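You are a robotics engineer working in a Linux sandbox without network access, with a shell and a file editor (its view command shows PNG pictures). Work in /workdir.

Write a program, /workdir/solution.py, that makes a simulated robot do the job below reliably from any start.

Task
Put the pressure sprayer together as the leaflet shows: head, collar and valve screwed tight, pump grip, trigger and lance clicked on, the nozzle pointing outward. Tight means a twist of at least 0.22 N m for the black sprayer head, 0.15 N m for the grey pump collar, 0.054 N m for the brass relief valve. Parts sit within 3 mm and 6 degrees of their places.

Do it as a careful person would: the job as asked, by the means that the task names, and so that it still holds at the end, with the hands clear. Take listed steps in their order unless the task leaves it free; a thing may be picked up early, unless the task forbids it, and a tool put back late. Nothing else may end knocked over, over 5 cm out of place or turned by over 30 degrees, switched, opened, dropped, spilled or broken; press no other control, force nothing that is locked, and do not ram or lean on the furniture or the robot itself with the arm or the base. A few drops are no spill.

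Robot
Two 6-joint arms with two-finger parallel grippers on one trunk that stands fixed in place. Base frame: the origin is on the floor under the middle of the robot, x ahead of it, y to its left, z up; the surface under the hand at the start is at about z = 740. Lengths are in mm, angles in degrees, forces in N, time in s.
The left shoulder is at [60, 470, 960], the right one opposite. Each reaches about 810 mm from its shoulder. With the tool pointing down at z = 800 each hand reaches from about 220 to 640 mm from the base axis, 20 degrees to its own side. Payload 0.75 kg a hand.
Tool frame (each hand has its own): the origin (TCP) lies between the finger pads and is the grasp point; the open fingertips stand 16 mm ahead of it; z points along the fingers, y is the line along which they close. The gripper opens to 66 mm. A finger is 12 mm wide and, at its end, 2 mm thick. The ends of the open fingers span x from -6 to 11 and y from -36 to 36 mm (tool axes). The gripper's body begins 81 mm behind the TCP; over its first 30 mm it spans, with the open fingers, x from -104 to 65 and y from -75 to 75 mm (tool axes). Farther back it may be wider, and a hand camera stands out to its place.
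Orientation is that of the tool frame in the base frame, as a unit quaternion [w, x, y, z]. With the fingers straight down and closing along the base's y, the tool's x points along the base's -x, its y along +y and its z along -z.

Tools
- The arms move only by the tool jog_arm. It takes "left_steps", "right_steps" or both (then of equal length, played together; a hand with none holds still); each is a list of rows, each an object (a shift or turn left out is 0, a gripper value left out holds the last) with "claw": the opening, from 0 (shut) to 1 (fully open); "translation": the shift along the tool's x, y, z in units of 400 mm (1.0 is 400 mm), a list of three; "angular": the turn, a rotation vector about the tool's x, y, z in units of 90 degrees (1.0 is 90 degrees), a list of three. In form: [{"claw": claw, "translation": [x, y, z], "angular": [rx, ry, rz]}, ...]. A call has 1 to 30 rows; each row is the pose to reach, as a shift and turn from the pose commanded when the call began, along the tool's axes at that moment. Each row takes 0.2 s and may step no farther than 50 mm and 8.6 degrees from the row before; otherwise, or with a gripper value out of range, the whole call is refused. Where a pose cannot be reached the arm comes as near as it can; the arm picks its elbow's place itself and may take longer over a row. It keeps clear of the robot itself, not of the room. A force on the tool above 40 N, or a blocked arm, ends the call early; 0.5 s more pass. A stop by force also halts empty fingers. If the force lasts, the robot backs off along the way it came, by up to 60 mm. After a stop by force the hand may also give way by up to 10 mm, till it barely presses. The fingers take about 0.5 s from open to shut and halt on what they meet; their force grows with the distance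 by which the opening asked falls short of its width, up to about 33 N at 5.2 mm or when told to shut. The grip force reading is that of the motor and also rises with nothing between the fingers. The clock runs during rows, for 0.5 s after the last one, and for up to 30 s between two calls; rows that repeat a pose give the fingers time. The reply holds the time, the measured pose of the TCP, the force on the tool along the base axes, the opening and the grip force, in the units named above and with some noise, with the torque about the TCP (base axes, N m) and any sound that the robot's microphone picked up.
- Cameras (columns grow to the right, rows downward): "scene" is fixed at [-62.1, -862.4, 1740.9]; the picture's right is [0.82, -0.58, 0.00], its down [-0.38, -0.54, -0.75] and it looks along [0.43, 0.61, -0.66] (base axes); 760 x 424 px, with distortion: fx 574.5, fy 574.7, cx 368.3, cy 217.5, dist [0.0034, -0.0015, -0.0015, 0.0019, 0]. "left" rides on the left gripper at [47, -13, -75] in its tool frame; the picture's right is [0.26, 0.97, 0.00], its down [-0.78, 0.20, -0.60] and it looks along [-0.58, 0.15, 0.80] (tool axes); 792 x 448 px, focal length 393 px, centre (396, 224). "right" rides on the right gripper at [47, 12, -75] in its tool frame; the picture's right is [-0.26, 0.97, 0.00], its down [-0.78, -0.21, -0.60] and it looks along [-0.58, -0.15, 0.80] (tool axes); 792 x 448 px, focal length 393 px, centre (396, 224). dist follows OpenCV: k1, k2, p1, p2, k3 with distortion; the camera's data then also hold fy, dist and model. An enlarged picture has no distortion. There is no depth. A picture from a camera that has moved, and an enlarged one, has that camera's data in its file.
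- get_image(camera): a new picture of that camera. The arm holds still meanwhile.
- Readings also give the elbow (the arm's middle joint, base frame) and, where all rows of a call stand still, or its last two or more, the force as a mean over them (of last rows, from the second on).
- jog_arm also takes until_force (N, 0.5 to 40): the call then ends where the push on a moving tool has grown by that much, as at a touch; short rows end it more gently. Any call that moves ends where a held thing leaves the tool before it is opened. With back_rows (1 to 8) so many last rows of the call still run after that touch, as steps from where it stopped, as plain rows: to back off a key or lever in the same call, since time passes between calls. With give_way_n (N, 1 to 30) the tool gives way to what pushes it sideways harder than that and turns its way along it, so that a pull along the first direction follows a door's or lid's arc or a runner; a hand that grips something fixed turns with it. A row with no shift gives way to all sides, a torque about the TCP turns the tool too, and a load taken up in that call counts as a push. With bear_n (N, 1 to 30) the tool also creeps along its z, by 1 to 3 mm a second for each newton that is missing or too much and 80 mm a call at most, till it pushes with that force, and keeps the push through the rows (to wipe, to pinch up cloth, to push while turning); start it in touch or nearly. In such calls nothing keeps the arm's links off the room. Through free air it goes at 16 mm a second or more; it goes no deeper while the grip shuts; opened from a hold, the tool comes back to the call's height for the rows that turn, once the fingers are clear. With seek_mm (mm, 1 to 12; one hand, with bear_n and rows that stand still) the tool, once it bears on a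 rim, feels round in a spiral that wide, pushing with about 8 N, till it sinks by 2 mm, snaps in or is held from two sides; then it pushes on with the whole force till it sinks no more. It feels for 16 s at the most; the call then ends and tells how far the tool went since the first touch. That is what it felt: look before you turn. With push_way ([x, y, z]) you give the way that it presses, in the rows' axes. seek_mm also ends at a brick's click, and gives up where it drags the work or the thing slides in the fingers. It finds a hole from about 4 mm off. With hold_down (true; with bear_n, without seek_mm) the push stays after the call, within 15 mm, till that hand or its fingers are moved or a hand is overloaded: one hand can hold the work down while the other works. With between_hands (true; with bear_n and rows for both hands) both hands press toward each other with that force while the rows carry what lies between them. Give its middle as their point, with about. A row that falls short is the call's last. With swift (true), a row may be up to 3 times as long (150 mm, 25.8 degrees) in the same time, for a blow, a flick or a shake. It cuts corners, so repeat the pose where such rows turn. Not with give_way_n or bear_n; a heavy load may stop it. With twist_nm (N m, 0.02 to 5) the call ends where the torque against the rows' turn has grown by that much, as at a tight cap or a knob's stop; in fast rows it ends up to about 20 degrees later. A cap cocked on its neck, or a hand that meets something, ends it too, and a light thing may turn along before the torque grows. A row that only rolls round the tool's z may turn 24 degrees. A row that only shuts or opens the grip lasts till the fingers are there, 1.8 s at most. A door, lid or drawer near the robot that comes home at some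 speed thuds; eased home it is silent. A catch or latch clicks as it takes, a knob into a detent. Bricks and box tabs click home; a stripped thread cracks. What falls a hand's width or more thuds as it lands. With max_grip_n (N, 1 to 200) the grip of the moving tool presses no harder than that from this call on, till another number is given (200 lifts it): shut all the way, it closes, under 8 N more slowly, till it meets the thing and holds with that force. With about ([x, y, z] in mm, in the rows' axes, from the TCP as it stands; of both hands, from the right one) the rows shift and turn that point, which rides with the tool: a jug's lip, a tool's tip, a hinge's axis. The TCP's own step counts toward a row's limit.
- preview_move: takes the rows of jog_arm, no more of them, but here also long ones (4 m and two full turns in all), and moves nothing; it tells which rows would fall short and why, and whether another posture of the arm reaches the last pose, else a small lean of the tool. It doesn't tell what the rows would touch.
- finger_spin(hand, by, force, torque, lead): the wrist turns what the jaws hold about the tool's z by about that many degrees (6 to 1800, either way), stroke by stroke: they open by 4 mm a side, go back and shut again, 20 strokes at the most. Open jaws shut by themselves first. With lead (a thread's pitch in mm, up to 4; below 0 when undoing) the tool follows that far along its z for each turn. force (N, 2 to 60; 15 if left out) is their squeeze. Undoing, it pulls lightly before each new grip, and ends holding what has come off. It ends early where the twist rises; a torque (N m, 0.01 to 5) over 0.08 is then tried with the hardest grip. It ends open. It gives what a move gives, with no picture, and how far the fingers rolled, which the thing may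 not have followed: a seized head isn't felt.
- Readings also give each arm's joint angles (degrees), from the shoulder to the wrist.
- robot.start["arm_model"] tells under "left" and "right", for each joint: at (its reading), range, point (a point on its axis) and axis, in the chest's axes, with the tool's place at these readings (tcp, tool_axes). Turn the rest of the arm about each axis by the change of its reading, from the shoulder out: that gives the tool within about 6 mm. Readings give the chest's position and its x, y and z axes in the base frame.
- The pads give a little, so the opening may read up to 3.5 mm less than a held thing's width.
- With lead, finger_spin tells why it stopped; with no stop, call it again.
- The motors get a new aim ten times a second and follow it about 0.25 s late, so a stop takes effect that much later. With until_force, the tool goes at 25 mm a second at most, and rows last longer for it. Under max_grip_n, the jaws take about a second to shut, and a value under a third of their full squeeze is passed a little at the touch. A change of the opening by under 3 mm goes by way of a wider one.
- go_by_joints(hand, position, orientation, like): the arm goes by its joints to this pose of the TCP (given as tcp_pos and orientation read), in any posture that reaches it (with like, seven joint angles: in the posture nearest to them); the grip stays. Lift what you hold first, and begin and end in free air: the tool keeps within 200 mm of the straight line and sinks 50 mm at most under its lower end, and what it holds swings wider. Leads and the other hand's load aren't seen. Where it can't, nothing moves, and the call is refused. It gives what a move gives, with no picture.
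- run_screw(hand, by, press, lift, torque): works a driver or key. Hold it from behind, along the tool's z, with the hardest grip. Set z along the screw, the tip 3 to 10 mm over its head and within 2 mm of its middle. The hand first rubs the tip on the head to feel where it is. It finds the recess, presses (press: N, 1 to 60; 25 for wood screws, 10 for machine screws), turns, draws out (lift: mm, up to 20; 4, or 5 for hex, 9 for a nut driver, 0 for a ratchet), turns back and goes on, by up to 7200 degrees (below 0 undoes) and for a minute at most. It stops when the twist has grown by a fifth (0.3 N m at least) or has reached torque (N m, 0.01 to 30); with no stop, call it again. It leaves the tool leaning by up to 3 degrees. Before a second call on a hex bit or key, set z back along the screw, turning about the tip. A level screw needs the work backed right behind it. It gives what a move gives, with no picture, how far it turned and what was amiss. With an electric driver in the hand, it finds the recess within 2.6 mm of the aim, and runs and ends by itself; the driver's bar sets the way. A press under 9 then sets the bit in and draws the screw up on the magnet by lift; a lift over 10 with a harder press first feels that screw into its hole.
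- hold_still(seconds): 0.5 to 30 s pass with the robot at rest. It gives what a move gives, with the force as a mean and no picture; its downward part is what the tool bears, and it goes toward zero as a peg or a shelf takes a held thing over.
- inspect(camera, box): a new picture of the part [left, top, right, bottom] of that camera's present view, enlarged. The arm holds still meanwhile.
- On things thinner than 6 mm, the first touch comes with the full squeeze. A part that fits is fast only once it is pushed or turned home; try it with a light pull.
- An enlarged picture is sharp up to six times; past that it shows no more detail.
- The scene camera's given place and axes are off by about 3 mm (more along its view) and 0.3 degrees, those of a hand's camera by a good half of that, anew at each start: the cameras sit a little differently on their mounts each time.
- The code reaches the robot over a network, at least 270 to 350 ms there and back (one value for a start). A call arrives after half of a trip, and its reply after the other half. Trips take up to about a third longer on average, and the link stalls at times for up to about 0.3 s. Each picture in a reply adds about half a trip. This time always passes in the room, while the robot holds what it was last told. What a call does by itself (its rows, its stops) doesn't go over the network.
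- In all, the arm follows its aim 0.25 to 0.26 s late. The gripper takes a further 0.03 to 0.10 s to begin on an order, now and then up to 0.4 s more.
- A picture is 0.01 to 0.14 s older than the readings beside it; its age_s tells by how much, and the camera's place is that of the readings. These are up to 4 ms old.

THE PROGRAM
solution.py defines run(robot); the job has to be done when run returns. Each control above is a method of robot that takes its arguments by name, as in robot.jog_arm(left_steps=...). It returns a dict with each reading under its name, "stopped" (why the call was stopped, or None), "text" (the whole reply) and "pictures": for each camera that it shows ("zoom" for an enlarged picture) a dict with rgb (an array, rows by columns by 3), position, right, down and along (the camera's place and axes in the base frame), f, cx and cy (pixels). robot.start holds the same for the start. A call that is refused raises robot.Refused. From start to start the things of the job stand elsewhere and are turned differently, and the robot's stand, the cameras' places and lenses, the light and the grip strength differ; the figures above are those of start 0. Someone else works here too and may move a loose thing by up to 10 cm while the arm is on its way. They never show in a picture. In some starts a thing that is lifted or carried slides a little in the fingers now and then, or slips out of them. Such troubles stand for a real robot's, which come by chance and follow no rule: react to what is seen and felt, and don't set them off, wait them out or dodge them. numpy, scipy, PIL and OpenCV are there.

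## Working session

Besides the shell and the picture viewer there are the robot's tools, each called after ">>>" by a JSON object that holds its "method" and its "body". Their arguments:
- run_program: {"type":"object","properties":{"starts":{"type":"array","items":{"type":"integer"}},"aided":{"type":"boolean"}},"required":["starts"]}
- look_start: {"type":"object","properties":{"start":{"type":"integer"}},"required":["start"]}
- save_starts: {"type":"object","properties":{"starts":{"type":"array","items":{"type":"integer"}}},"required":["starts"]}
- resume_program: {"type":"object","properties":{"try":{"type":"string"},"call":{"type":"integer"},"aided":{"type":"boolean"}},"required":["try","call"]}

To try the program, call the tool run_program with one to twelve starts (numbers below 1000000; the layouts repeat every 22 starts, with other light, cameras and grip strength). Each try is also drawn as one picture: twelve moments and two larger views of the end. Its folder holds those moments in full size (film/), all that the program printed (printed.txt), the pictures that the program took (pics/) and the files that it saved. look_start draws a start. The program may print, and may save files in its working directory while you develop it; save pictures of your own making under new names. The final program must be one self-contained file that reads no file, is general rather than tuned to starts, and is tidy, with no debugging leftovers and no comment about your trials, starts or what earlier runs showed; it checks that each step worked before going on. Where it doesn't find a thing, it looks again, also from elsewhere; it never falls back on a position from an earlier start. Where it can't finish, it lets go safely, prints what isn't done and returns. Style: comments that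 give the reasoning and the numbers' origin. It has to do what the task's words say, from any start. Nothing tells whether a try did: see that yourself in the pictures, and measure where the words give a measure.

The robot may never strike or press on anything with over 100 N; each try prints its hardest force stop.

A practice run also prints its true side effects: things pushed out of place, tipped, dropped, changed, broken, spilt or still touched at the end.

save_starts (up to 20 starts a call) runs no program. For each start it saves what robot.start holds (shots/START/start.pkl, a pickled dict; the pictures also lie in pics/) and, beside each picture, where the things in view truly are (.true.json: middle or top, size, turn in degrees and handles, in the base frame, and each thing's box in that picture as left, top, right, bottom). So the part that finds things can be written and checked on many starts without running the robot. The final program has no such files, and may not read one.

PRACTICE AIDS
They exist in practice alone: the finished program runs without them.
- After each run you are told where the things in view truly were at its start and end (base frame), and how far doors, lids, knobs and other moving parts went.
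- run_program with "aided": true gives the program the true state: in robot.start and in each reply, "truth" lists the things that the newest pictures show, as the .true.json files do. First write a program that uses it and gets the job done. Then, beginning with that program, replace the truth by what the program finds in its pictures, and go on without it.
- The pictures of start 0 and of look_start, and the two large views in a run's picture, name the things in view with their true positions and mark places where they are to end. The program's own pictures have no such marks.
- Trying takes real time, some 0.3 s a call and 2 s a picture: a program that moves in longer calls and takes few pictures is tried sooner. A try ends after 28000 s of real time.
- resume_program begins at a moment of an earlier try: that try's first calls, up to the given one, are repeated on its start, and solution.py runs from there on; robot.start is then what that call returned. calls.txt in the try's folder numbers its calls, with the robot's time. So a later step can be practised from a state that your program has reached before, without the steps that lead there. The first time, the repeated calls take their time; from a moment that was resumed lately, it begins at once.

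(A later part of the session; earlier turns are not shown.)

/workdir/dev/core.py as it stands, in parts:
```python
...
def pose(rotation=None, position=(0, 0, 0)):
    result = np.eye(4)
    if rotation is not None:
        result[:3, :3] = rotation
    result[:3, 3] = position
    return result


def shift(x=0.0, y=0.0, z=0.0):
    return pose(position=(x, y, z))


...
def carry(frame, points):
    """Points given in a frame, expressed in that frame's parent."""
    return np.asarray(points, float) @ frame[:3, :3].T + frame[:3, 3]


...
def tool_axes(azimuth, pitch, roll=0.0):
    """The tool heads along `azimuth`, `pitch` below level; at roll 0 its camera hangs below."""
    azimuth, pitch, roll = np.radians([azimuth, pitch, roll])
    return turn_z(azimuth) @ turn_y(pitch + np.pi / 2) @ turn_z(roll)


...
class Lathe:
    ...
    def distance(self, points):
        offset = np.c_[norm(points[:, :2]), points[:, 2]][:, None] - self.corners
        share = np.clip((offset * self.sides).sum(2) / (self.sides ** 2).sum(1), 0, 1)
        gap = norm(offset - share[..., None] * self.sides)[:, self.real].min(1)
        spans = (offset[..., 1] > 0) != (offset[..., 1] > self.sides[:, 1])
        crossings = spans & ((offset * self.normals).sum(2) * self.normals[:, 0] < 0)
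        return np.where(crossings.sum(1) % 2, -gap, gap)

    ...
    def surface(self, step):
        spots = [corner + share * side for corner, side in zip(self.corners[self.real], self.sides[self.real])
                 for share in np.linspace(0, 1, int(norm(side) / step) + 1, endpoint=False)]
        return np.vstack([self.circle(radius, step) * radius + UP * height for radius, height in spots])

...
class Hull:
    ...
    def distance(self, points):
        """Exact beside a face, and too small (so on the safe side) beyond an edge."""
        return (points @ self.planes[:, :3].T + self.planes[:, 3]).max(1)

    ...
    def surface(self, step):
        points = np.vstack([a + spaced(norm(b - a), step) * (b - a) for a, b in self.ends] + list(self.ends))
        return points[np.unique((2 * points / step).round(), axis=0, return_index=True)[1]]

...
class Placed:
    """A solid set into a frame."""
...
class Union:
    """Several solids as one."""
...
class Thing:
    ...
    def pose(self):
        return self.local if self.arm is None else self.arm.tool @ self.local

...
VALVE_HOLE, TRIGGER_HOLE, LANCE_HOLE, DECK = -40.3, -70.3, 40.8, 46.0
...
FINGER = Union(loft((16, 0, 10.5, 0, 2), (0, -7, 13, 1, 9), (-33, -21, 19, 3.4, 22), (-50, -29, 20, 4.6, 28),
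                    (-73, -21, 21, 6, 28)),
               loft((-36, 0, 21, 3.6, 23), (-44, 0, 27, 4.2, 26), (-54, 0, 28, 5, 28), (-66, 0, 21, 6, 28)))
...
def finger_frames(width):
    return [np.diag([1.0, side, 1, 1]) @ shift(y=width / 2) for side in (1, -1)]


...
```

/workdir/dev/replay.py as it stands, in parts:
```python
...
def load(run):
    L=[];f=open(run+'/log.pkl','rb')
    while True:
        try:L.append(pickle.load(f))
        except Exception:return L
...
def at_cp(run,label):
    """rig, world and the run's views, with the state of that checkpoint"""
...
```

```bash
cd /workdir && cat dev/hook.py dev/lab.py dev/x6.py dev/x5.py dev/x4.py; cat build dev/o.sh
```

```text
# ---- dev hooks ----
import sys, pickle, time, builtins
np.set_printoptions(suppress=True,precision=2,linewidth=190)
_out=open('out.txt','w',buffering=1);_log=open('log.pkl','wb');_st={'n':0,'pic':0,'truth':{},'t':0}
def say(*a): builtins.print('[%d p%d %.0fs]'%(_st['n'],_st['pic'],_st['t']),*a,file=_out)
def short(r): return ' | '.join(l for l in r['text'].split('\n') if not l.startswith(('left_','right_','chest','t:','taken')) and 'joints allow' not in l and 'times; it has' not in l)
class Spy:
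    def __init__(s,robot):
        s._r=robot;s.start=robot.start;s.Refused=robot.Refused;s._rec('start',{},robot.start)
    def _rec(s,name,k,r):
        _st['t']=r.get('t',_st['t'])
        for t in r.get('truth') or []: _st['truth'][t['name']]=dict(t,n=_st['n'])
        d={a:b for a,b in r.items() if a not in('pictures','left','right','scene','zoom')}
        d['pictures']={c:dict({a:b for a,b in p.items() if a!='rgb'},file='%03d_%s.png'%(_st['pic'],c)) for c,p in r.get('pictures',{}).items()}
        pickle.dump((name,k,d),_log);_log.flush()
    def __getattr__(s,name):
        def f(**k):
            _st['n']+=1;r=getattr(s._r,name)(**k)
            if r.get('pictures'):_st['pic']+=1
            s._rec(name,k,r)
            if short(r) or r['stopped']:say('  <',name,r['stopped'] or '',short(r))
            return r
        return f
def truth(n):
    for k,t in _st['truth'].items():
        if n in k:return t
def tsay(*ns): say('  TRUE',*['%s %s y%d t%d%s;'%(n,[int(v) for v in truth(n)['centre']],truth(n)['yaw'],truth(n)['tilt'],'' if truth(n)['n']==_st['n'] else '(old)') for n in ns if truth(n)])
import os,glob,json
def _key(start): return '%d_%d_%d'%tuple(np.round(np.array(start['pictures']['scene']['position'])*10))
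def state_of(rig,W): return dict(err={c:rig.errors_of(c).copy() for c in rig.first},arms={s:(a.aim,a.slack,a.opening,a.load and a.load.name) for s,a in rig.arms.items()},
    things={t.name:t.local for t in [*W.parts.values(),*W.fixtures.values()]})
def restore(rig,W,S,arms=True):
    for c,e in S['err'].items():rig.errors_of(c)[:]=e
    for t in [*W.parts.values(),*W.fixtures.values()]:t.local=S['things'][t.name]
    if arms:
        for s,a in rig.arms.items():
            a.aim,a.slack,a.opening,l=S['arms'][s];a.load=l and W.parts[l]
            if l:a.load.arm=a
def checkpoint(label,rig,W,extra=None):
    pickle.dump(dict(state_of(rig,W),n=_st['n'],start=_st['start'],extra=extra),open('cp_%s.pkl'%label,'wb'));say('CHECKPOINT',label,'call',_st['n'])
def begin(robot,resume=None):
    """rig, world, extra; from a checkpoint or the cache"""
    spy=Spy(robot);W=World()
    if resume:
        S=pickle.load(open('/workdir/runs/%s/cp_%s.pkl'%resume,'rb'));now=spy.start;spy.start=pickle.load(open(S['start'],'rb'));rig=Rig(spy)
        _st.update(n=S['n'],start=S['start']);restore(rig,W,S)
        if 'left_tcp_pos' in now:rig.link.readings=now
        else:rig.link.call('hold_still',seconds=.5)
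        return rig,W,S['extra']
    rig=Rig(spy);f='/workdir/cache/'+_key(robot.start);_st['start']=f+'_start.pkl';pickle.dump({k:v for k,v in robot.start.items()},open(_st['start'],'wb'))
    for arm in rig.arms.values():
        q=arm.joints_for(mirrored(arm,*PARKED));arm.follow([q]);arm.go(q)
    if os.path.exists(f+'.pkl'):restore(rig,W,pickle.load(open(f+'.pkl','rb')),False);return rig,W,None
    V=[rig.look('scene')]+[rig.zoom('scene',P,190) for P in ([800,-150,860],[520,250,750],[520,-250,750])]
    for arm in rig.arms.values():
        for s in SURVEY:arm.follow([arm.joints_for(mirrored(arm,*s))],rest=1);V.append(rig.look(arm.side))
        arm.follow([arm.joints_for(mirrored(arm,*PARKED))])
    V=[v for v in V if v];n,pts=calibrate(rig,V);tints=[Tints(v) for v in V];W.find_board(tints);pts=pts[W.on_table(pts)];level(rig,V,pts,W.ground(pts));W.fit_board(V)
    say(n,[(n,round(W.find(W.parts[n],tints),2)) for n in 'flask head seal rod lance barrel strainer grip collar trigger valve'.split()])
    pickle.dump(state_of(rig,W),open(f+'.pkl','wb'));return rig,W,None
_shots=[]
def shot(view,things,occ,label='',focus=None,rad=None,size=300,frame=None):
    if view is None:return
    import copy
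    view=copy.copy(view)
    if frame is not None:view.frame=frame
    c=carry(things[0].pose_in(view),things[0].middle) if focus is None else focus;u,d=view.project(c);r=(rad or things[0].radius*1.2)*view.focal/d;s=size/2/r
    sg=-1 if view.frame[2,1]>0 else 1
    M=np.array([[sg*s,0,size/2-sg*s*u[0]],[0,sg*s,size/2-sg*s*u[1]]]);src=np.ascontiguousarray(view.rgb[:,:,::-1])
    if s<.7:src=cv2.GaussianBlur(src,(0,0),min(.4/s,5))
    im=cv2.warpAffine(src,M,(size,size),flags=cv2.INTER_CUBIC);im=(255*(im/255)**.75).astype(np.uint8)
    for t in things:
        S=Sighting(view,t,occ,1.2)
        for p,m in zip(view.project(S.points)[0],S.matches()):
            q=np.clip(M@np.r_[p,1],-999,9999);cv2.circle(im,(int(q[0]*16),int(q[1]*16)),10,(0,255,0) if m>.3 else (255,0,255),-1,cv2.LINE_AA,4)
    l='%d %s %s'%(_st['n'],view.camera[0],label);cv2.putText(im,l,(2,12),0,.42,(0,0,0),3);cv2.putText(im,l,(2,12),0,.42,(0,255,255),1)
    _shots.append(1);cv2.imwrite('shot_%03d_%d.jpg'%(len(_shots),_st['n']),im)
def show(fit,label='',focus=None,rad=None):
    for v,o in zip(fit.views,fit.state[6*len(fit.movers):].reshape(-1,3)):shot(v,fit.movers,fit.things,label,focus,rad,frame=shift(*o)@v.frame)
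    say('  fit',label,*['%s q%.2f d%s r%s sd%s'%(t.name,fit.quality[t],fit.state[6*i+3:6*i+6].round(1),np.degrees(fit.state[6*i:6*i+3]).round(1),np.sqrt(np.diag(fit.sureness[t]))[3:].round(1)) for i,t in enumerate(fit.movers)],'cam',fit.state[6*len(fit.movers)+3:].round(1))
# ---- experiment helpers ----
SITES={'flask':(142,42.4,9),'strainer':(87,42,10),'seal':(2.2,42,11.5),'head':(30,52,4),'barrel':(116.5,32.2,9),'rod':(130,8,6),'collar':(9.5,42.2,10),'grip':(21,38,8),'valve':(17,15.8,10),'trigger':(16,20.6,10),'lance':(26,15.6,9)}
def grasp_pose(name,az,pitch,roll=0,site=None):
    h,w,d,*o=site or SITES[name];return shift(z=h)@pose(tool_axes(az,pitch,roll))@shift(*(o or (-2*(pitch!=90),0)),-d)
class Lab:
    def __init__(s,robot,resume=None):
        s.rig,s.W,s.extra=begin(robot,resume);s.P=Pilot(s.rig,s.W);s.L,s.R=s.rig.arms.values();s.p=s.W.parts
    def cp(s,l):checkpoint(l,s.rig,s.W)
    def az(s,a,pt):return heading(np.asarray(pt)-a.shoulder)
    def snap(s,a,part,pts=None,m=8):return s.rig.zoom(a if isinstance(a,str) else a.side,carry(part.pose,part.skin) if pts is None else pts,m)
    def pick(s,a,name,pitch,roll=0,az=None,site=None,grip=200,lift=40,to=0):
        part=s.p[name];az=s.az(a,part.centre) if az is None else az;w=(site or SITES[name])[1]
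        G=grasp_pose(name,az-heading(part.pose[:3,0]),pitch,roll,site);a.opening=min(66,w+24)
        say('PICK',name,'room',s.P.gauge(a,a.opening,[part])(a.joints_for(part.pose@G)))
        s.P.travel(a,part.pose@G@shift(z=-45))
        show(Fit([s.snap(a,part)],{part:spread([.5,.5,0 if part.turned else 2],np.array([1.5,1.5,.7]))},s.W.things),'pre '+name)
        T=part.pose@G;s.P.glide(a,T@shift(z=-12));a.settle(T@shift(z=-12),spread(2,2.5));s.P.glide(a,T);n=_st['n'];a.settle(T,spread(1.5,1.3),(0,0,10),8);say(' settled',_st['n']-n,a.miss(T,(0,0,10),a.joints)[3:])
        a.set_fingers(w+5);a.set_fingers(to,3,max_grip_n=grip);say(' width',a.width,'force',a.reading('grasp_force'))
        part.local,part.arm,a.load=inverse(a.tool)@part.pose,a,part
        if lift:s.P.glide(a,shift(z=lift)@a.tool);say(' lifted; width',a.width,'F',a.reading('force'))
    def drop(s,a,extra=16,back=35):
        part=a.load;part.local,part.arm,a.load=part.pose,None,None
        a.follow([a.joints-SAG],.3);a.slack=np.zeros(6);a.set_fingers(a.width+extra,max_grip_n=200)
        if back:s.P.glide(a,a.tool@shift(z=-back))
    def goal(s,a,F,az=None):
        """tool pose that puts the held part's axis on frame F with the tool heading az (None: as now)"""
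        part=a.load
        if az is None:
            now=part.pose;return pose(swing(now[:3,2],F[:3,2])@now[:3,:3],F[:3,3])@inverse(part.local)
        T=F@inverse(part.local);d=T[:3,2] if T[2,2]>-.97 else -T[:3,0]
        return F@spin(az-heading(d))@inverse(part.local)
    def both(s,a,base,label,dp=spread([4,4,0],2.),db=spread([.3,.3,0],1.5),focus=None):
        part=a.load;o=s.rig.other(a);pts=np.vstack([carry(part.pose,part.skin),focus+np.array([[25,25,0],[-25,-25,-25]])])
        dp=dp.copy();db=db.copy();dp[2]=0 if part.turned else dp[0];db[2]=0 if base.turned else .04
        f=Fit([s.snap(a,part,pts),s.snap(o,part,pts)],{part:dp,base:db},s.W.things);show(f,label,(pts.min(0)+pts.max(0))/2,max(35,np.ptp(pts[:,2])*.6))
    def rel(s,a,F):
        X=inverse(F)@a.load.pose;return np.r_[F[:3,:3]@X[:3,3],angle_between(X[:3,2],UP)].round(1)
    def bring(s,a,base,M,az=None,gap=12):
        F=base.pose@M;o=s.rig.other(a);az=s.az(a,F[:3,3]) if az is None else az
        s.P.travel(a,s.goal(a,F@shift(z=gap+25),az));s.P.glide(a,s.goal(a,F@shift(z=gap)))
        ring=Lathe.circle(1,.6)*(norm(a.load.skin[:,:2]).min()+8)
        o.opening=66;s.P.watch(o,carry(F,np.vstack([ring+[0,0,2],ring+[0,0,gap+5],ring+[0,0,gap+15]])),unlike=[unit(F[:3,3]-a.camera_at(a.joints)[:3,3])],ignore=[a.load],elevation=20)
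        s.both(a,base,'in hand',focus=F[:3,3])
    def lower(s,a,base,M,depth,tol=.6,step=3,hover=2):
        F=base.pose@M;pt=a.load.local[:3,3];n=_st['n']
        s.P.glide(a,s.goal(a,F@shift(z=hover+5)))
        a.settle(s.goal(a,F@shift(z=hover)),spread(1.5,np.array([tol,tol,1.5])),pt);say(' hover',_st['n']-n,s.rel(a,F))
        for z in np.arange(hover-step,-depth-.01,-step):
            T=s.goal(a,F@shift(z=s.rel(a,F)[2]-step));a.nudge(a.step_towards(T,pt,spread(3,np.array([1.2,1.2,1.5]))));say('   aim',z,s.rel(a,F),'F',a.reading('force'))
    def see(s,o,name,label='',d=spread([3,3,0],2.),**k):
        part=s.p[name];d=d.copy();d[2]=0 if part.turned else .1
        show(Fit([s.snap(o,part),s.snap(s.rig.other(o),part)],{part:d},s.W.things),label or name,**k);X=inverse(s.p['flask'].pose)@part.pose;say(' ',name,'on flask',X[:3,3].round(1),'tilt %.1f yaw %.0f'%(angle_between(X[:3,2],UP),heading(part.pose[:3,0])));tsay(name,'flask')
    def raw(s,a,rows=1,down=True,**k):
        """rows: count of still rows, or list of (base shift, base turn deg about z)"""
        Rm=a.aim[:3,:3];Tt=a.tool[:3,:3]
        if isinstance(rows,int):rows=[((0,0,0),0)]*rows
        st=[dict(translation=(Tt.T@np.array(d,float)/400).tolist(),angular=(Tt.T@UP*t/90).tolist(),claw=a.opening/66) for d,t in rows]
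        if 'bear_n' in k and down:k['push_way']=(-Tt.T@UP).tolist()
        t0=_st['t'];r=s.rig.link.call('jog_arm',**{a.side+'_steps':st},**k);s.lost(a)
        say('   raw',{n:v for n,v in k.items() if n!='push_way'},'%.1fs'%(_st['t']-t0),'F',a.reading('force'),'M',a.reading('moment'),'w',a.width);return r
    def lost(s,a):a.aim=a.chain(a.joints-SAG)[2];a.slack=np.zeros(6)
    def reset(s,a):a.go(a.joints-SAG);a.slack=np.zeros(6)
    def fs(s,a,by,**k):
        t0=_st['t'];p0=a.tool;r=s.rig.link.call('finger_spin',hand=a.side,by=by,**k);s.lost(a);a.opening=a.width
        say('   spin',by,k,'%.1fs'%(_st['t']-t0),'moved',(a.tool[:3,3]-p0[:3,3]).round(1),np.degrees(turn_vector(a.tool[:3,:3]@p0[:3,:3].T)).round(1),'M',a.reading('moment'),'w',a.width);return r
    def sink(s,a,mm,pace=.3):
        """shoulder only; other aims to the middle of their bands"""
        q=a.joints;pt=a.load.local[:3,3];e=np.eye(6)[1]*1e-3;g=(carry(a.tool_at(q+e),pt)-carry(a.tool_at(q),pt))/1e-3
        c=np.zeros(6);c[1]=-mm/g[2];a.nudge(c)
    def enter(s,a,base,M,tol=.6,hover=1.5,need=2.5,push=6,tries=5,off=(0,0)):
        for k in range(tries):
            F=base.pose@M;pt=a.load.local[:3,3];n=_st['n'];G=shift(*off)@F
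            if s.rel(a,F)[2]>hover+5:s.P.glide(a,s.goal(a,G@shift(z=hover+3)))
            a.settle(s.goal(a,G@shift(z=hover+.5)),spread(1.8,np.array([tol,tol,1.8])),pt);say(' hover',_st['n']-n,s.rel(a,F))
            z0=s.rel(a,F)[2]
            for i in range(int(np.ceil((z0+push)/2.5))):
                s.sink(a,2.5);say('   sink',s.rel(a,F),'F',a.reading('force'))
                if s.rel(a,F)[2]<-need-1:break
            s.both(a,base,'entered?',dp=spread([2,2,0],1.5),db=spread([.5,.5,0],1.),focus=F[:3,3]);F=base.pose@M;say('   seen',s.rel(a,F))
            if s.rel(a,F)[2]<-need:return True
            s.P.glide(a,shift(z=5)@a.tool);s.both(a,base,'again',dp=spread([2,2,0],1.5),focus=F[:3,3])
    def deep(s,a,base,M,depth,step=25):
        F=base.pose@M
        for i in range(12):
            z=s.rel(a,F)[2]
            if z<-depth+2:break
            s.P.glide(a,s.goal(a,F@shift(z=max(z-step,-depth))),.15);say('   deep',s.rel(a,F),'F',a.reading('force'))

    def over(s,a,name,site,roll=0):
        part=s.p[name];az=s.az(a,part.pose[:3,3]);T=shift(*part.pose[:3,3])@grasp_pose(name,az,90,roll,site);a.opening=min(66,site[1]+16)
        s.P.travel(a,T@shift(z=-25));s.P.glide(a,T);n=_st['n'];a.settle(T,spread(1.2,1.),(0,0,10),12);say(' over',_st['n']-n,a.miss(T,(0,0,10),a.joints)[3:])
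    def press(s,a,f,pt=(0,0,10)):
        q=a.joints;J=np.array([(carry(a.tool_at(q+e),pt)-carry(a.tool_at(q),pt))[2]/1e-4/1000 for e in 1e-4*np.eye(6)]);tau=-J*f
        d=np.radians(tau/[.75,4.6,4,1.3,.65,.18]);a.slack=np.clip(d,-STICTION,STICTION);a.follow([q-SAG+d+a.slack],.15,rest=2);say('   press',f,a.reading('force'),(carry(a.tool,pt)-carry(a.tool_at(q),pt)).round(1))
    def roll(s,a,deg,step=20,rest=1,**k):
        n=int(np.ceil(abs(deg)/step));aims=[a.aim@spin(deg*(i+1)/n) for i in range(n)];return a.send(aims+aims[-1:]*rest,**k)
    def lead(s,a):return round(wrap(np.degrees(a.solve(a.aim)[5]-a.joints[5])),2)

    def take(s,name,goals,any_heading=True,best=75,lift=40,arm=None):
        part=s.p[name];t0=time.process_time();pl=[x for x in plan_grasps(s.P,part,goals,any_heading,best)][0];a=pl.arm;T=part.pose@pl.grasp;w=pl.hold.width
        say('TAKE',name,a.side,'%.1fs'%(time.process_time()-t0),'pitch %.0f'%np.degrees(np.arcsin(-pl.grasp[2,2])),np.degrees(a.joints_for(T)).round(),np.degrees(a.joints_for(pl.delivery)).round())
        s.P.park(s.rig.other(a));a.opening=pl.hold.opening;s.P.travel(a,T@shift(z=-45))
        show(Fit([s.snap(a,part)],{part:spread([.5,.5,0 if part.turned else 2],np.array([1.5,1.5,.7]))},s.W.things),'pre '+name)
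        T=part.pose@pl.grasp;s.P.glide(a,T@shift(z=-12));a.settle(T@shift(z=-12),spread(2,2.5));s.P.glide(a,T);n=_st['n'];a.settle(T,spread(1.5,1.3),(0,0,10),8);say(' settled',_st['n']-n,a.miss(T,(0,0,10),a.joints)[3:])
        a.set_fingers(w+5);a.set_fingers(0,3,max_grip_n=200);say(' width',a.width,'force',a.reading('grasp_force'))
        part.local,part.arm,a.load=inverse(a.tool)@part.pose,a,part
        s.P.glide(a,shift(z=lift)@a.tool);D=pl.delivery;return a,heading(D[:3,2] if D[2,2]>-.97 else -D[:3,0])
def run(robot):
    s=Lab(robot,('029_start23','collar_tight'));L,R,P,p=s.L,s.R,s.P,s.p;fl=p['flask'];h=p['head'];b=p['barrel'];rod=p['rod'];c=p['collar'];g=p['grip'];v=p['valve']
    fl.local=shift(*h.pose[:2,3],740);h.local=fl.pose@shift(z=136)@spin(heading(h.pose[:3,0]))
    for n,z in dict(strainer=65,seal=153,barrel=83,rod=87,collar=188.4).items():p[n].local=fl.pose@shift(z=z)
    M=shift(z=142);F=rod.pose@M
    a,az=s.take('grip',[F@shift(z=35),F@shift(z=-14)]);o=s.rig.other(a)
    s.bring(a,rod,M,az,gap=10);tsay('grip');s.cp('grip')
    assert s.enter(a,rod,M,need=2.5,push=6);F=rod.pose@M
    for i in range(3):P.glide(a,s.goal(a,F@shift(z=s.rel(a,F)[2]-3.5)),.15);say(s.rel(a,F),a.reading('force'))
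    for f in (6,10,14,18,24):s.press(a,f);say(s.rel(a,F));tsay('grip')
    s.drop(a);s.see(o,'grip');s.see(o,'head');s.cp('grip_on')
    M=shift(VALVE_HOLE,0,DECK);F=h.pose@M
    a,az=s.take('valve',[F@shift(z=35),F@shift(z=-4)],best=60);o=s.rig.other(a)
    s.bring(a,h,M,az,gap=8);tsay('valve');s.cp('valve')
    shot(s.snap(o,v),[v],s.W.things)
def run(robot):
    s=Lab(robot);L,R,P,p=s.L,s.R,s.P,s.p;fl=p['flask']
    s.pick(L,'flask',60)
    F=shift(335,-10,740);P.travel(L,s.goal(L,F@shift(z=35),-60));P.watch(R,carry(fl.pose,fl.skin[::200]),300,ignore=[fl])
    show(Fit([s.snap(L,fl),s.snap(R,fl)],{fl:spread([4,4,0],2.)},s.W.things),'flask held');tsay('flask');say(s.rig.link.call('hold_still',seconds=1)['left_mean force'])
    P.glide(L,s.goal(L,F@shift(z=8)))
    for i in range(5):say(s.rel(L,F),L.reading('force'));P.glide(L,shift(z=-3)@L.tool)
    s.drop(L);s.see(R,'flask');s.cp('flask')
    s.pick(L,'strainer',80);s.bring(L,fl,shift(z=150));tsay('strainer');s.cp('strainer')
    s.lower(L,fl,shift(z=150),9)
def run(robot):
    global GAIN
    rig=Rig(Spy(robot));rng=np.random.default_rng(1)
    for arm in rig.arms.values():
        q=arm.joints_for(mirrored(arm,*PARKED));arm.follow([q]);say('follow',np.degrees(arm.joints-q));arm.go(q);say('go',np.degrees(arm.joints-q))
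    for pi,(side,P,pt) in enumerate((('right',(330,40,970,-55,90,0),(0,0,25)),('left',(330,0,1000,-60,55,0),(55,0,85)))):
        a=rig.arms[side];T0=mirrored(a,*P);q0=a.joints_for(T0);a.follow([q0],rest=2);say('at',np.degrees(a.joints-q0))
        for GAIN in (.8,.45):
          N=[];D=[]
          for i in range(8):
            T=shift(*rng.normal(size=3)*3)@T0;n=_st['n'];tol=spread(1.2,np.array([.4,.4,1.]));tr=[]
            for k in range(25):
                tr.append(a.miss(T,pt,a.joints)[3:].round(1).tolist())
                if a.settle(T,tol,pt,1)<1:break
            N.append(_st['n']-n)
            if i<2:say(tr)
            m0=a.miss(T,pt,a.joints);T=shift(z=-4)@T;ch=a.step_towards(T,pt,spread(3,np.array([.7,.7,2.])));a.nudge(ch);D.append((a.miss(T,pt,a.joints))[3:].round(1).tolist())
          say(side,GAIN,N,'aim-q',np.degrees(a.solve(a.aim)-a.joints-a.slack));say('   down',D)
        a.follow([a.joints_for(mirrored(a,*PARKED))])
#!/bin/bash
# ./build            -> clean solution.py
# ./build dev/x.py   -> solution.py with dev hooks and that script appended
cd /workdir; cat src/*.py > dev/core.py
if [ -n "$1" ]; then cat dev/core.py dev/hook.py "$@" > solution.py; else cp dev/core.py solution.py; fi
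python3 -m py_compile solution.py
#!/bin/bash
# o.sh [run] : out.txt + montage of shots
cd /workdir; r=${1:-$(ls -d runs/* | tail -1)}; cat $r/out.txt | sed 's/  */ /g; s/\[ /[/g; s/ \]/]/g; s/np.float64//g; s/np.int64//g' | cut -c1-260; ./py - <<P
import glob;from mont import mont
f=sorted(glob.glob('$r/shot_*.jpg'))[-${2:-20}:]
if f:mont(f,'v/a.png',min(5,len(f)))
P
```

```bash
cd /workdir && ls runs | tail -20; ls runs/030_start23 runs/030_start23/film; cat runs/030_start23/out.txt | tail -30 | cut -c1-250; cat layouts.txt | head -40; cat dev/replay.py
```

```text
013_start32
014_start23
014_start24
015_start23
015_start24
016_start23
017_start23
018_start23
019_start23
020_start23
021_start23
022_start23
023_start23
024_start23
025_start23
026_start23
027_start23
028_start23
029_start23
030_start23
runs/030_start23:
calls.txt
cp_grip.pkl
cp_grip_on.pkl
cp_valve.pkl
film
film.png
log.pkl
out.txt
pics
printed.txt
shot_001_426.jpg
shot_002_439.jpg
shot_003_439.jpg
shot_004_450.jpg
shot_005_450.jpg
shot_006_463.jpg
shot_007_463.jpg
shot_008_465.jpg
shot_009_465.jpg
shot_010_468.jpg
shot_011_478.jpg
shot_012_478.jpg
shot_013_479.jpg
solution.py

runs/030_start23/film:
00_606s.png
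01_639s.png
02_639s.png
03_673s.png
04_711s.png
05_711s.png
06_748s.png
07_748s.png
08_789s.png
09_834s.png
10_834s.png
11_859s.png
[454 p5 810s]   < jog_arm  heard: snap
[454 p5 810s]    press 6 [1.0, 1.5, 9.1] [-1.2 -2.  -0.8]
[454 p5 810s] [ -0.   -1.8 -15.1   0.4]
[454 p5 810s]   TRUE grip [336, -12, 969] y-120 t0;
[455 p5 811s]    press 10 [5.2, 7.3, 14.0] [-0.2 -0.2 -0.1]
[455 p5 811s] [ -0.2  -2.  -15.2   0.5]
[455 p5 811s]   TRUE grip [336, -13, 969] y-120 t0;
[456 p5 813s]    press 14 [2.8, 4.1, 16.0] [-0.8 -1.4 -0. ]
[456 p5 813s] [ -1.   -3.6 -15.2   0.8]
[456 p5 813s]   TRUE grip [335, -14, 970] y-121 t1;
[457 p5 814s]    press 18 [5.6, 6.6, 22.9] [-0.7 -0.6  0.4]
[457 p5 814s] [ -1.8  -4.2 -14.8   0.9]
[457 p5 814s]   TRUE grip [335, -15, 970] y-121 t1;
[458 p5 816s]    press 24 [5.0, 9.3, 28.2] [-0.8 -1.7  0.3]
[458 p5 816s] [ -2.7  -6.1 -14.5   1.4]
[458 p5 816s]   TRUE grip [334, -16, 970] y-120 t2;
[463 p7 821s]   fit grip grip q0.71 d[-3.8  0.7 -0.1] r[-0.2  0.3  0. ] sd[0.4 0.2 0.2] cam [-0.2 -1.1  0.3]
[463 p7 821s]   grip on flask [ -0.3  -2.7 214.2] tilt 1.0 yaw -106
[463 p7 821s]   TRUE grip [336, -12, 970] y-120 t0; flask [336, -12, 815] y48 t0;
[465 p9 821s]   fit head head q0.79 d[-1.3 -1.2 -0. ] r[ 0.3  0.2 -0. ] sd[0.2 0.3 0.2] cam [ 0.1  0.  -0. ]
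[465 p9 821s]   head on flask [ -0.2  -1.7 135.9] tilt 0.3 yaw 46
[465 p9 821s]   TRUE head [324, -25, 907] y46 t0; flask [336, -12, 815] y48 t0;
[465 p9 821s] CHECKPOINT grip_on call 465
[465 p9 821s] TAKE valve right 0.2s pitch 60 [ 28.  31. 110. -48.  41. 107.] [59.  9. 97.  3. 44. -7.]
[468 p10 834s]   fit pre valve valve q0.05 d[-1.1 -0.3 -0.1] r[ 0. -0. -0.] sd[0.4 0.5 0.6] cam []
[470 p10 839s]  settled 0 [0.52 0.22 0.62]
[472 p10 842s]  width 0.0 force 25.6
[478 p12 857s]   fit in hand valve q0.19 d[-0.3  0.5  4. ] r[ 1.4 -0.1 -0. ] sd[0.3 0.3 0.3] head q0.75 d[ 0.5 -0.3 -0.1] r[-0.1  0.   0.1] sd[0.3 0.1 0.3] cam [ 0.  -0.1 -0.1]
[478 p12 857s]   TRUE valve [526, -288, 761] y-8 t180;
[478 p12 857s] CHECKPOINT valve call 478
--- 0 [280.6, 71.8, 1083.5] [437.5, -272.0, 1011.4] [0.0, -0.0, 959.9] [ -62.1 -862.4 1740.9] 574.5 392.7 (424, 760, 3) (448, 792, 3) [60.0, 470.0, 0.0]
   teal sprayer flask [446.0, 37.0, 824.0] [104.0, 104.0, 150.0] -162.0 0 [749.0, 899.0] 
   white strainer tube [355.0, -130.0, 759.0] [42.0, 42.0, 96.0] 61.0 87 [734.0, 785.0] 
   red neck seal [471.0, 232.0, 759.0] [42.0, 42.0, 4.0] -90.0 0 [757.0, 761.0] 
   brass pump barrel [686.0, 148.0, 808.0] [33.0, 33.0, 118.0] -175.0 0 [749.0, 867.0] 
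   piston rod [474.0, -128.0, 820.0] [20.0, 20.0, 142.0] -90.0 0 [749.0, 891.0] 
   black sprayer head [527.0, 416.0, 780.0] [140.0, 54.0, 62.0] 173.0 0 [749.0, 811.0] 
   grey pump collar [672.0, -153.0, 758.0] [43.0, 43.0, 17.0] -77.0 0 [749.0, 766.0] 
   yellow pump grip [541.0, -71.0, 764.0] [38.0, 38.0, 30.0] 121.0 0 [749.0, 779.0] 
   brass relief valve [519.0, -231.0, 761.0] [16.0, 16.0, 25.0] 78.0 0 [749.0, 774.0] 
   red thumb trigger [418.0, -300.0, 760.0] [21.0, 21.0, 23.0] -129.0 0 [749.0, 772.0] 
   brass spray lance [585.0, -322.0, 789.0] [66.0, 16.0, 76.0] -90.0 0 [751.0, 827.0] 
   sprayer kit board [563.0, 3.0, 776.0] [840.0, 320.0, 71.0] -90.0 0 [740.0, 811.0] 
   sprayer leaflet [844.0, -200.0, 873.0] [420.0, 193.0, 265.0] -90.0 0 [740.0, 1005.0] 
--- 1 [263.6, 121.1, 1093.2] [321.7, -145.8, 1046.6] [-0.0, -0.2, 960.2] [ 181.3  782.4 1420.5] 495.5 392.7 (424, 760, 3) (448, 792, 3) [60.0, 470.0, 0.0]
   teal sprayer flask [486.0, 43.0, 824.0] [104.0, 104.0, 150.0] -66.0 0 [749.0, 899.0] 
   white strainer tube [512.0, 429.0, 797.0] [42.0, 42.0, 96.0] 64.0 0 [749.0, 845.0] 
   red neck seal [470.0, 270.0, 759.0] [42.0, 42.0, 4.0] -90.0 0 [757.0, 761.0] 
   brass pump barrel [590.0, 378.0, 808.0] [33.0, 33.0, 118.0] 150.0 0 [749.0, 867.0] 
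   piston rod [470.0, -90.0, 820.0] [20.0, 20.0, 142.0] -90.0 0 [749.0, 891.0] 
   black sprayer head [617.0, 183.0, 780.0] [140.0, 54.0, 62.0] 157.0 0 [749.0, 811.0] 
   grey pump collar [386.0, 162.0, 754.0] [43.0, 43.0, 17.0] 158.0 16 [738.0, 770.0] 
   yellow pump grip [309.0, -132.0, 755.0] [38.0, 38.0, 30.0] -14.0 0 [740.0, 770.0] 
   brass relief valve [478.0, -359.0, 761.0] [16.0, 16.0, 25.0] -57.0 0 [749.0, 774.0] 
   red thumb trigger [657.0, -86.0, 760.0] [21.0, 21.0, 23.0] -86.0 0 [749.0, 772.0] 
   brass spray lance [580.0, -285.0, 789.0] [66.0, 16.0, 76.0] -90.0 0 [751.0, 827.0] 
   sprayer kit board [560.0, 40.0, 776.0] [840.0, 320.0, 71.0] -90.0 0 [740.0, 811.0] 
--- 2 [347.1, 67.1, 1030.7] [305.0, -179.4, 1108.7] [-0.1, 0.1, 959.9] [ 328.2 -727.3 1583.2] 513.6 392.7 (424, 760, 3) (448, 792, 3) [60.0, 470.0, 0.0]
   teal sprayer flask [469.0, -71.0, 824.0] [104.0, 104.0, 150.0] -17.0 0 [749.0, 899.0] 
   white strainer tube [461.0, 357.0, 797.0] [42.0, 42.0, 96.0] 133.0 0 [749.0, 845.0] 
   red neck seal [470.0, 170.0, 759.0] [42.0, 42.0, 4.0] -90.0 0 [757.0, 761.0] 
   brass pump barrel [675.0, 143.0, 808.0] [33.0, 33.0, 118.0] -137.0 0 [749.0, 867.0] 
   piston rod [470.0, -190.0, 820.0] [20.0, 20.0, 142.0] -90.0 0 [749.0, 891.0] 
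   black sprayer head [637.0, -30.0, 780.0] [140.0, 54.0, 62.0] 22.0 0 [749.0, 811.0] 
   grey pump collar [544.0, -200.0, 758.0] [43.0, 43.0, 17.0] 162.0 0 [749.0, 766.0] 
   yellow pump grip [493.0, -331.0, 764.0] [38.0, 38.0, 30.0] 78.0 0 [749.0, 779.0] 
   brass relief valve [377.0, -14.0, 752.0] [16.0, 16.0, 25.0] 40.0 0 [740.0, 765.0] 
   red thumb trigger [516.0, -407.0, 760.0] [21.0, 21.0, 23.0] 115.0 0 [749.0, 772.0] 
   brass spray lance [580.0, -385.0, 789.0] [66.0, 16.0, 76.0] -90.0 0 [751.0, 827.0] 
   sprayer kit board [560.0, -60.0, 776.0] [840.0, 320.0, 71.0] -90.0 0 [740.0, 811.0] 
import pickle,cv2,numpy as np,glob,sys
from core import *
from mont import mont,plot
np.set_printoptions(suppress=True,precision=2,linewidth=190)
def load(run):
    L=[];f=open(run+'/log.pkl','rb')
    while True:
        try:L.append(pickle.load(f))
        except Exception:return L
def withpics(run,r):
    r=dict(r);r['pictures']={c:dict(p,rgb=cv2.imread(picfile(run,p['file']))[:,:,::-1]) for c,p in r['pictures'].items()};return r
class Fake:
    def __init__(s,start):s.start=start
def views_of(run,L,rig,lo=1,hi=9999):
    V={}
    for n,k,r in L[1:]:
        if 'left_tcp_pos' in r:rig.link.readings=r
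        for c,p in r['pictures'].items():
            i=int(p['file'].split('_')[0])
            if lo<=i<=hi:V[i]=View(rig,k['camera'],withpics(run,r)['pictures'][c])
    return V
def open_run(run):
    L=load(run);rig=Rig(Fake(withpics(run,L[0][2])))
    try:
        e=pickle.load(open(run+'/cal.pkl','rb'))
        for c in e:rig.errors_of(c)[:]=e[c]
    except FileNotFoundError:pass
    return L,rig

_files={}
def picfile(run,f):
    i=int(f.split('_')[0]) if isinstance(f,str) else f
    if i==0:return run+'/pics/'+f
    if run not in _files:_files[run]=sorted(glob.glob(run+'/pics/*.png'),key=lambda x:int(x.split('/')[-1].split('_')[0]));_files[run]=_files[run][len(pickle.load(open(run+'/log.pkl','rb'))[2]['pictures']):]
    return _files[run][i-1]
def rectify(v,O,ex,ey,xr,yr,s,step=5,gamma=1):
    xs=np.arange(xr[0],xr[1],1/s);ys=np.arange(yr[1],yr[0],-1/s)
    P=np.asarray(O)+xs[None,:,None]*ex+ys[:,None,None]*ey;u=v.project(P)[0].astype(np.float32)
    im=cv2.remap(v.rgb[:,:,::-1],u[...,0],u[...,1],cv2.INTER_CUBIC);im=(255*(im/255)**gamma).astype(np.uint8);g=im.copy()
    for x in np.arange(np.ceil(xr[0]/step)*step,xr[1],step):cv2.line(g,(int(round((x-xr[0])*s)),0),(int(round((x-xr[0])*s)),9999),(255,0,0) if x%(2*step)==0 else (255,255,0))
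    for y in np.arange(np.ceil(yr[0]/step)*step,yr[1],step):cv2.line(g,(0,int(round((yr[1]-y)*s))),(9999,int(round((yr[1]-y)*s))),(255,0,0) if y%(2*step)==0 else (255,255,0))
    im=cv2.addWeighted(im,.72,g,.28,0)
    for x in np.arange(np.ceil(xr[0]/step/2)*step*2,xr[1],step*2):cv2.putText(im,'%d'%x,(int((x-xr[0])*s)-6,10),0,.35,(255,0,0))
    for y in np.arange(np.ceil(yr[0]/step/2)*step*2,yr[1],step*2):cv2.putText(im,'%d'%y,(0,int((yr[1]-y)*s)+4),0,.35,(255,0,0))
    return im
def hcat(ims):
    h=max(i.shape[0] for i in ims);return np.hstack([np.pad(i,((0,h-i.shape[0]),(0,2),(0,0))) for i in ims])
def vcat(ims):
    w=max(i.shape[1] for i in ims);return np.vstack([np.pad(i,((0,2),(0,w-i.shape[1]),(0,0))) for i in ims])
def draw(view,things,occ=None,size=400,focus=None,margin=1.15,gamma=.8,flip=True,shiftcam=None,rad=None):
    """crop round the focus with model edges as dots"""
    occ=occ if occ is not None else things;focus=things[0] if focus is None else focus
    c=carry(focus.pose_in(view),focus.middle) if hasattr(focus,'middle') else np.asarray(focus,float);u,d=view.project(c);r=(rad or focus.radius*margin)*view.focal/d;s=size/2/r
    sg=-1 if flip and view.frame[2,1]>0 else 1
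    M=np.array([[sg*s,0,size/2-sg*s*u[0]],[0,sg*s,size/2-sg*s*u[1]]]);src=view.rgb[:,:,::-1]
    if s<.7:src=cv2.GaussianBlur(src,(0,0),.4/s)
    im=cv2.warpAffine(np.ascontiguousarray(src),M,(size,size),flags=cv2.INTER_CUBIC);im=(255*(im/255)**gamma).astype(np.uint8)
    for t in things:
        S=Sighting(view,t,occ,1.2)
        for p,m,o in zip(view.project(S.points)[0],S.matches(),S.outline):
            q=M@np.r_[p,1];cv2.circle(im,(int(q[0]*16),int(q[1]*16)),14,((0,255,0) if o else (255,255,0)) if m>.3 else (255,0,255),-1,cv2.LINE_AA,4)
    return im
def truths(L,upto=10**9):
    T={}
    for n,k,r in L[:upto+1]:
        for t in r.get('truth') or []:T[t['name']]=t
    return lambda n:next((t for k,t in T.items() if n in k),None)
def surveyed(run):
    L,rig=open_run(run);V=list(views_of(run,L,rig,1,26).values());T=truths(L,52)
    e,pts=pickle.load(open(run+'/cal2.pkl','rb'))
    for c in e:rig.errors_of(c)[:]=e[c]
    for v in V:v.place(rig)
    W=World();tints=[Tints(v) for v in V];W.find_board(tints);pts=pts[W.on_table(pts)];level(rig,V,pts,W.ground(pts));W.fit_board(V)
    return L,rig,V,T,W,tints
def crop(view,c,rad,size,img=None):
    u,d=view.project(c);s=size/2/(rad*view.focal/d);sg=-1 if view.frame[2,1]>0 else 1
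    return cv2.warpAffine(np.ascontiguousarray(view.rgb[:,:,::-1] if img is None else img),np.array([[sg*s,0,size/2-sg*s*u[0]],[0,sg*s,size/2-sg*s*u[1]]]),(size,size))
def at_cp(run,label):
    """rig, world and the run's views, with the state of that checkpoint"""
    S=pickle.load(open('runs/%s/cp_%s.pkl'%(run,label),'rb'));rig=Rig(Fake(pickle.load(open(S['start'],'rb'))));W=World()
    for c,e in S['err'].items():rig.errors_of(c)[:]=e
    for t in [*W.parts.values(),*W.fixtures.values()]:t.local=S['things'][t.name]
    for s,a in rig.arms.items():
        l=S['arms'][s][3]
        if l:W.parts[l].arm=a
    L=load('runs/'+run);return rig,W,views_of('runs/'+run,L,rig)
def side(v,t,xr,yr,s=14,step=2):
    F=t.pose_in(v);ez=F[:3,2];ex=unit(np.cross(ez,v.frame[:3,3]-F[:3,3]));return rectify(v,F[:3,3],ex,ez,xr,yr,s,step)
```

View /workdir/start0/pics/000_scene.png

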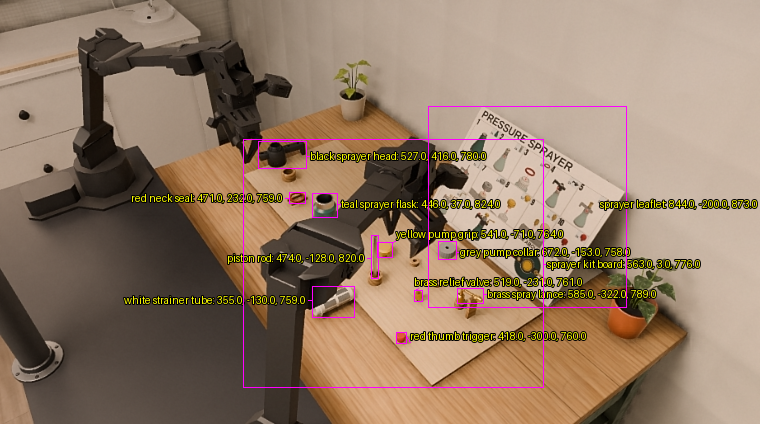

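```bash
cd /workdir && ./py - <<'E'
from replay import *
L=load('runs/030_start23')
for i,(n,k,r) in enumerate(L[38:]):
    for t in r.get('truth') or []:
        if 'valve' in t['name']:print(i+38+423,n,r.get('t'),{a:b for a,b in t.items() if a not in('name',)},np.round(r.get('right_tcp_pos',[0])))
E
tail -20 runs/030_start23/calls.txt | cut -c1-150; cat runs/030_start23/printed.txt | tail; ls runs/030_start23/pics
```

```text
461 jog_arm 821.2 {'centre': [478.0, -359.0, 761.0], 'size': [16.0, 16.0, 25.0], 'yaw': -57.0, 'tilt': 0, 'foot_top_z': [749.0, 774.0]} [ 330.  -28. 1014.]
462 inspect None {'centre': [478.0, -359.0, 761.0], 'size': [16.0, 16.0, 25.0], 'yaw': -57.0, 'tilt': 0, 'foot_top_z': [749.0, 774.0]} [0]
463 inspect None {'centre': [478.0, -359.0, 761.0], 'size': [16.0, 16.0, 25.0], 'yaw': -57.0, 'tilt': 0, 'foot_top_z': [749.0, 774.0]} [0]
464 inspect None {'centre': [478.0, -359.0, 761.0], 'size': [16.0, 16.0, 25.0], 'yaw': -57.0, 'tilt': 0, 'foot_top_z': [749.0, 774.0]} [0]
465 inspect None {'centre': [478.0, -359.0, 761.0], 'size': [16.0, 16.0, 25.0], 'yaw': -57.0, 'tilt': 0, 'foot_top_z': [749.0, 774.0]} [0]
466 jog_arm 828.3 {'centre': [478.0, -359.0, 761.0], 'size': [16.0, 16.0, 25.0], 'yaw': -57.0, 'tilt': 0, 'foot_top_z': [749.0, 774.0]} [ 331.  -28. 1017.]
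467 jog_arm 834.3 {'centre': [522.0, -294.0, 761.0], 'size': [16.0, 16.0, 25.0], 'yaw': -9.0, 'tilt': 180, 'foot_top_z': [749.0, 774.0]} [ 464. -341.  823.]
468 inspect None {'centre': [526.0, -288.0, 761.0], 'size': [16.0, 16.0, 25.0], 'yaw': -8.0, 'tilt': 180, 'foot_top_z': [749.0, 774.0]} [0]
469 jog_arm 836.9 {'centre': [526.0, -288.0, 761.0], 'size': [16.0, 16.0, 25.0], 'yaw': -8.0, 'tilt': 180, 'foot_top_z': [749.0, 774.0]} [ 473. -356.  789.]
470 jog_arm 838.6 {'centre': [526.0, -288.0, 761.0], 'size': [16.0, 16.0, 25.0], 'yaw': -8.0, 'tilt': 180, 'foot_top_z': [749.0, 774.0]} [ 477. -361.  778.]
471 jog_arm 840.0 {'centre': [526.0, -288.0, 761.0], 'size': [16.0, 16.0, 25.0], 'yaw': -8.0, 'tilt': 180, 'foot_top_z': [749.0, 774.0]} [ 477. -361.  777.]
472 jog_arm 841.7 {'centre': [526.0, -288.0, 761.0], 'size': [16.0, 16.0, 25.0], 'yaw': -8.0, 'tilt': 180, 'foot_top_z': [749.0, 774.0]} [ 478. -362.  778.]
473 jog_arm 843.8 {'centre': [526.0, -288.0, 761.0], 'size': [16.0, 16.0, 25.0], 'yaw': -8.0, 'tilt': 180, 'foot_top_z': [749.0, 774.0]} [ 476. -361.  816.]
474 jog_arm 850.0 {'centre': [526.0, -288.0, 761.0], 'size': [16.0, 16.0, 25.0], 'yaw': -8.0, 'tilt': 180, 'foot_top_z': [749.0, 774.0]} [311. -48. 975.]
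475 jog_arm 852.0 {'centre': [526.0, -288.0, 761.0], 'size': [16.0, 16.0, 25.0], 'yaw': -8.0, 'tilt': 180, 'foot_top_z': [749.0, 774.0]} [311. -45. 958.]
476 jog_arm 857.1 {'centre': [526.0, -288.0, 761.0], 'size': [16.0, 16.0, 25.0], 'yaw': -8.0, 'tilt': 180, 'foot_top_z': [749.0, 774.0]} [310. -46. 957.]
477 inspect None {'centre': [526.0, -288.0, 761.0], 'size': [16.0, 16.0, 25.0], 'yaw': -8.0, 'tilt': 180, 'foot_top_z': [749.0, 774.0]} [0]
478 inspect None {'centre': [526.0, -288.0, 761.0], 'size': [16.0, 16.0, 25.0], 'yaw': -8.0, 'tilt': 180, 'foot_top_z': [749.0, 774.0]} [0]
479 inspect None {'centre': [526.0, -288.0, 761.0], 'size': [16.0, 16.0, 25.0], 'yaw': -8.0, 'tilt': 180, 'foot_top_z': [749.0, 774.0]} [0]
460 819.4 s jog_arm
461 821.2 s jog_arm
462 821.6 s inspect
463 822.1 s inspect
464 822.7 s inspect
465 823.2 s inspect
466 828.3 s jog_arm
467 834.3 s jog_arm
468 834.6 s inspect
469 836.9 s jog_arm
470 838.6 s jog_arm
471 840.0 s jog_arm
472 841.7 s jog_arm
473 843.8 s jog_arm
474 850.0 s jog_arm
475 852.0 s jog_arm
476 857.1 s jog_arm
477 857.5 s inspect
478 858.1 s inspect
479 858.8 s inspect
485_zoom.json
485_zoom.png
488_zoom.json
488_zoom.png
501_zoom.json
501_zoom.png
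502_zoom.json
502_zoom.png
512_zoom.json
512_zoom.png
513_zoom.json
513_zoom.png
525_zoom.json
525_zoom.png
526_zoom.json
526_zoom.png
527_zoom.json
527_zoom.png
528_zoom.json
528_zoom.png
532_zoom.json
532_zoom.png
541_zoom.json
541_zoom.png
542_zoom.json
542_zoom.png
543_zoom.json
543_zoom.png
```

```bash
cd /workdir && ./build && ./py - <<'E'
from replay import *
rig,W,V=at_cp('030_start23','grip_on')
p=W.parts;h=p['head'];fl=p['flask']
# clearance of top-down strokes at the valve vs lean and roll
h.local=pose()@shift(z=136)
for n,z in dict(rod=87,collar=188.3,grip=214.3).items():p[n].local=shift(z=z)
obst=Union(*[Placed(p[n].shape,p[n].local) for n in('rod','collar','grip','head')])
sk=FINGER.surface(1.5)
for tipz in (186,190):
  for base in (0,180):
    for lean in (0,4,8,12):
        row=[]
        for roll in range(0,61,10):
            T=shift(VALVE_HOLE,0,tipz+6)@pose(tool_axes(0,90-lean,base+roll))@shift(z=-10)
            row.append(min(obst.distance(np.vstack([carry(T@f,sk) for f in finger_frames(w)])).min() for w in (14,22)))
        print(tipz,base,lean,np.round(row,1))
print('cone')
for lean in (10,20,30,45):
    row=[]
    for az in range(0,91,10):
        T=shift(VALVE_HOLE,0,194)@pose(tool_axes(az,90-lean,0))@shift(-4,0,-10)
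        row.append(min(obst.distance(np.vstack([carry(T@f,sk) for f in finger_frames(w)])).min() for w in (14,22)))
    print(lean,np.round(row,1))
E
./py dev/mont.py 3 500 runs/030_start23/pics/532_zoom.png runs/030_start23/pics/541_zoom.png runs/030_start23/pics/542_zoom.png runs/030_start23/pics/527_zoom.png runs/030_start23/pics/528_zoom.png runs/030_start23/film/11_859s.png
```

```text
186 0 0 [ 1.  -2.  -3.8 -5.4 -8.6 -9.2 -9.3]
186 0 4 [ 3.3  1.3 -0.7 -1.8 -7.  -9.  -9. ]
186 0 8 [ 2.6  2.4  2.1  0.6 -4.2 -8.2 -9. ]
186 0 12 [ 1.9  1.7  1.3  0.9 -1.4 -5.2 -6.3]
186 180 0 [ 1.8 -0.8 -2.5 -4.7 -7.1 -9.3 -9.3]
186 180 4 [ 4.   2.6  0.8 -1.4 -4.8 -8.9 -8.9]
186 180 8 [ 4.1  3.9  3.7  2.  -2.2 -7.1 -8.5]
186 180 12 [ 4.1  3.8  3.6  2.8  0.3 -4.1 -6. ]
190 0 0 [ 2.1 -0.4 -2.4 -3.8 -8.2 -9.1 -9.3]
190 0 4 [ 5.2  2.5  0.7 -1.1 -5.7 -8.9 -9. ]
190 0 8 [ 6.6  5.8  3.8  1.3 -3.  -7.  -8. ]
190 0 12 [ 5.9  5.7  5.2  3.9 -0.4 -3.9 -5.2]
190 180 0 [ 3.9  1.7 -0.1 -2.6 -6.5 -8.7 -8.7]
190 180 4 [ 7.   4.9  2.8  0.5 -4.4 -8.8 -9.1]
190 180 8 [ 8.1  6.9  5.1  2.5 -1.9 -6.4 -8.2]
190 180 12 [ 8.1  7.   5.3  2.9  0.4 -3.8 -5.1]
cone
10 [ 5.   3.5  1.5 -0.4 -4.8 -8.8 -9.  -9.3 -6.9 -7.9]
20 [ 4.1  4.1  4.1  4.1  2.9 -2.1 -6.6 -9.  -8.9 -7.6]
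30 [ 3.6  3.6  3.6  3.6  3.6  3.3  0.4 -4.3 -7.8 -8.4]
45 [ 3.2  3.2  3.2  3.2  3.2  3.2  3.2  1.8 -0.3 -4.9]
```

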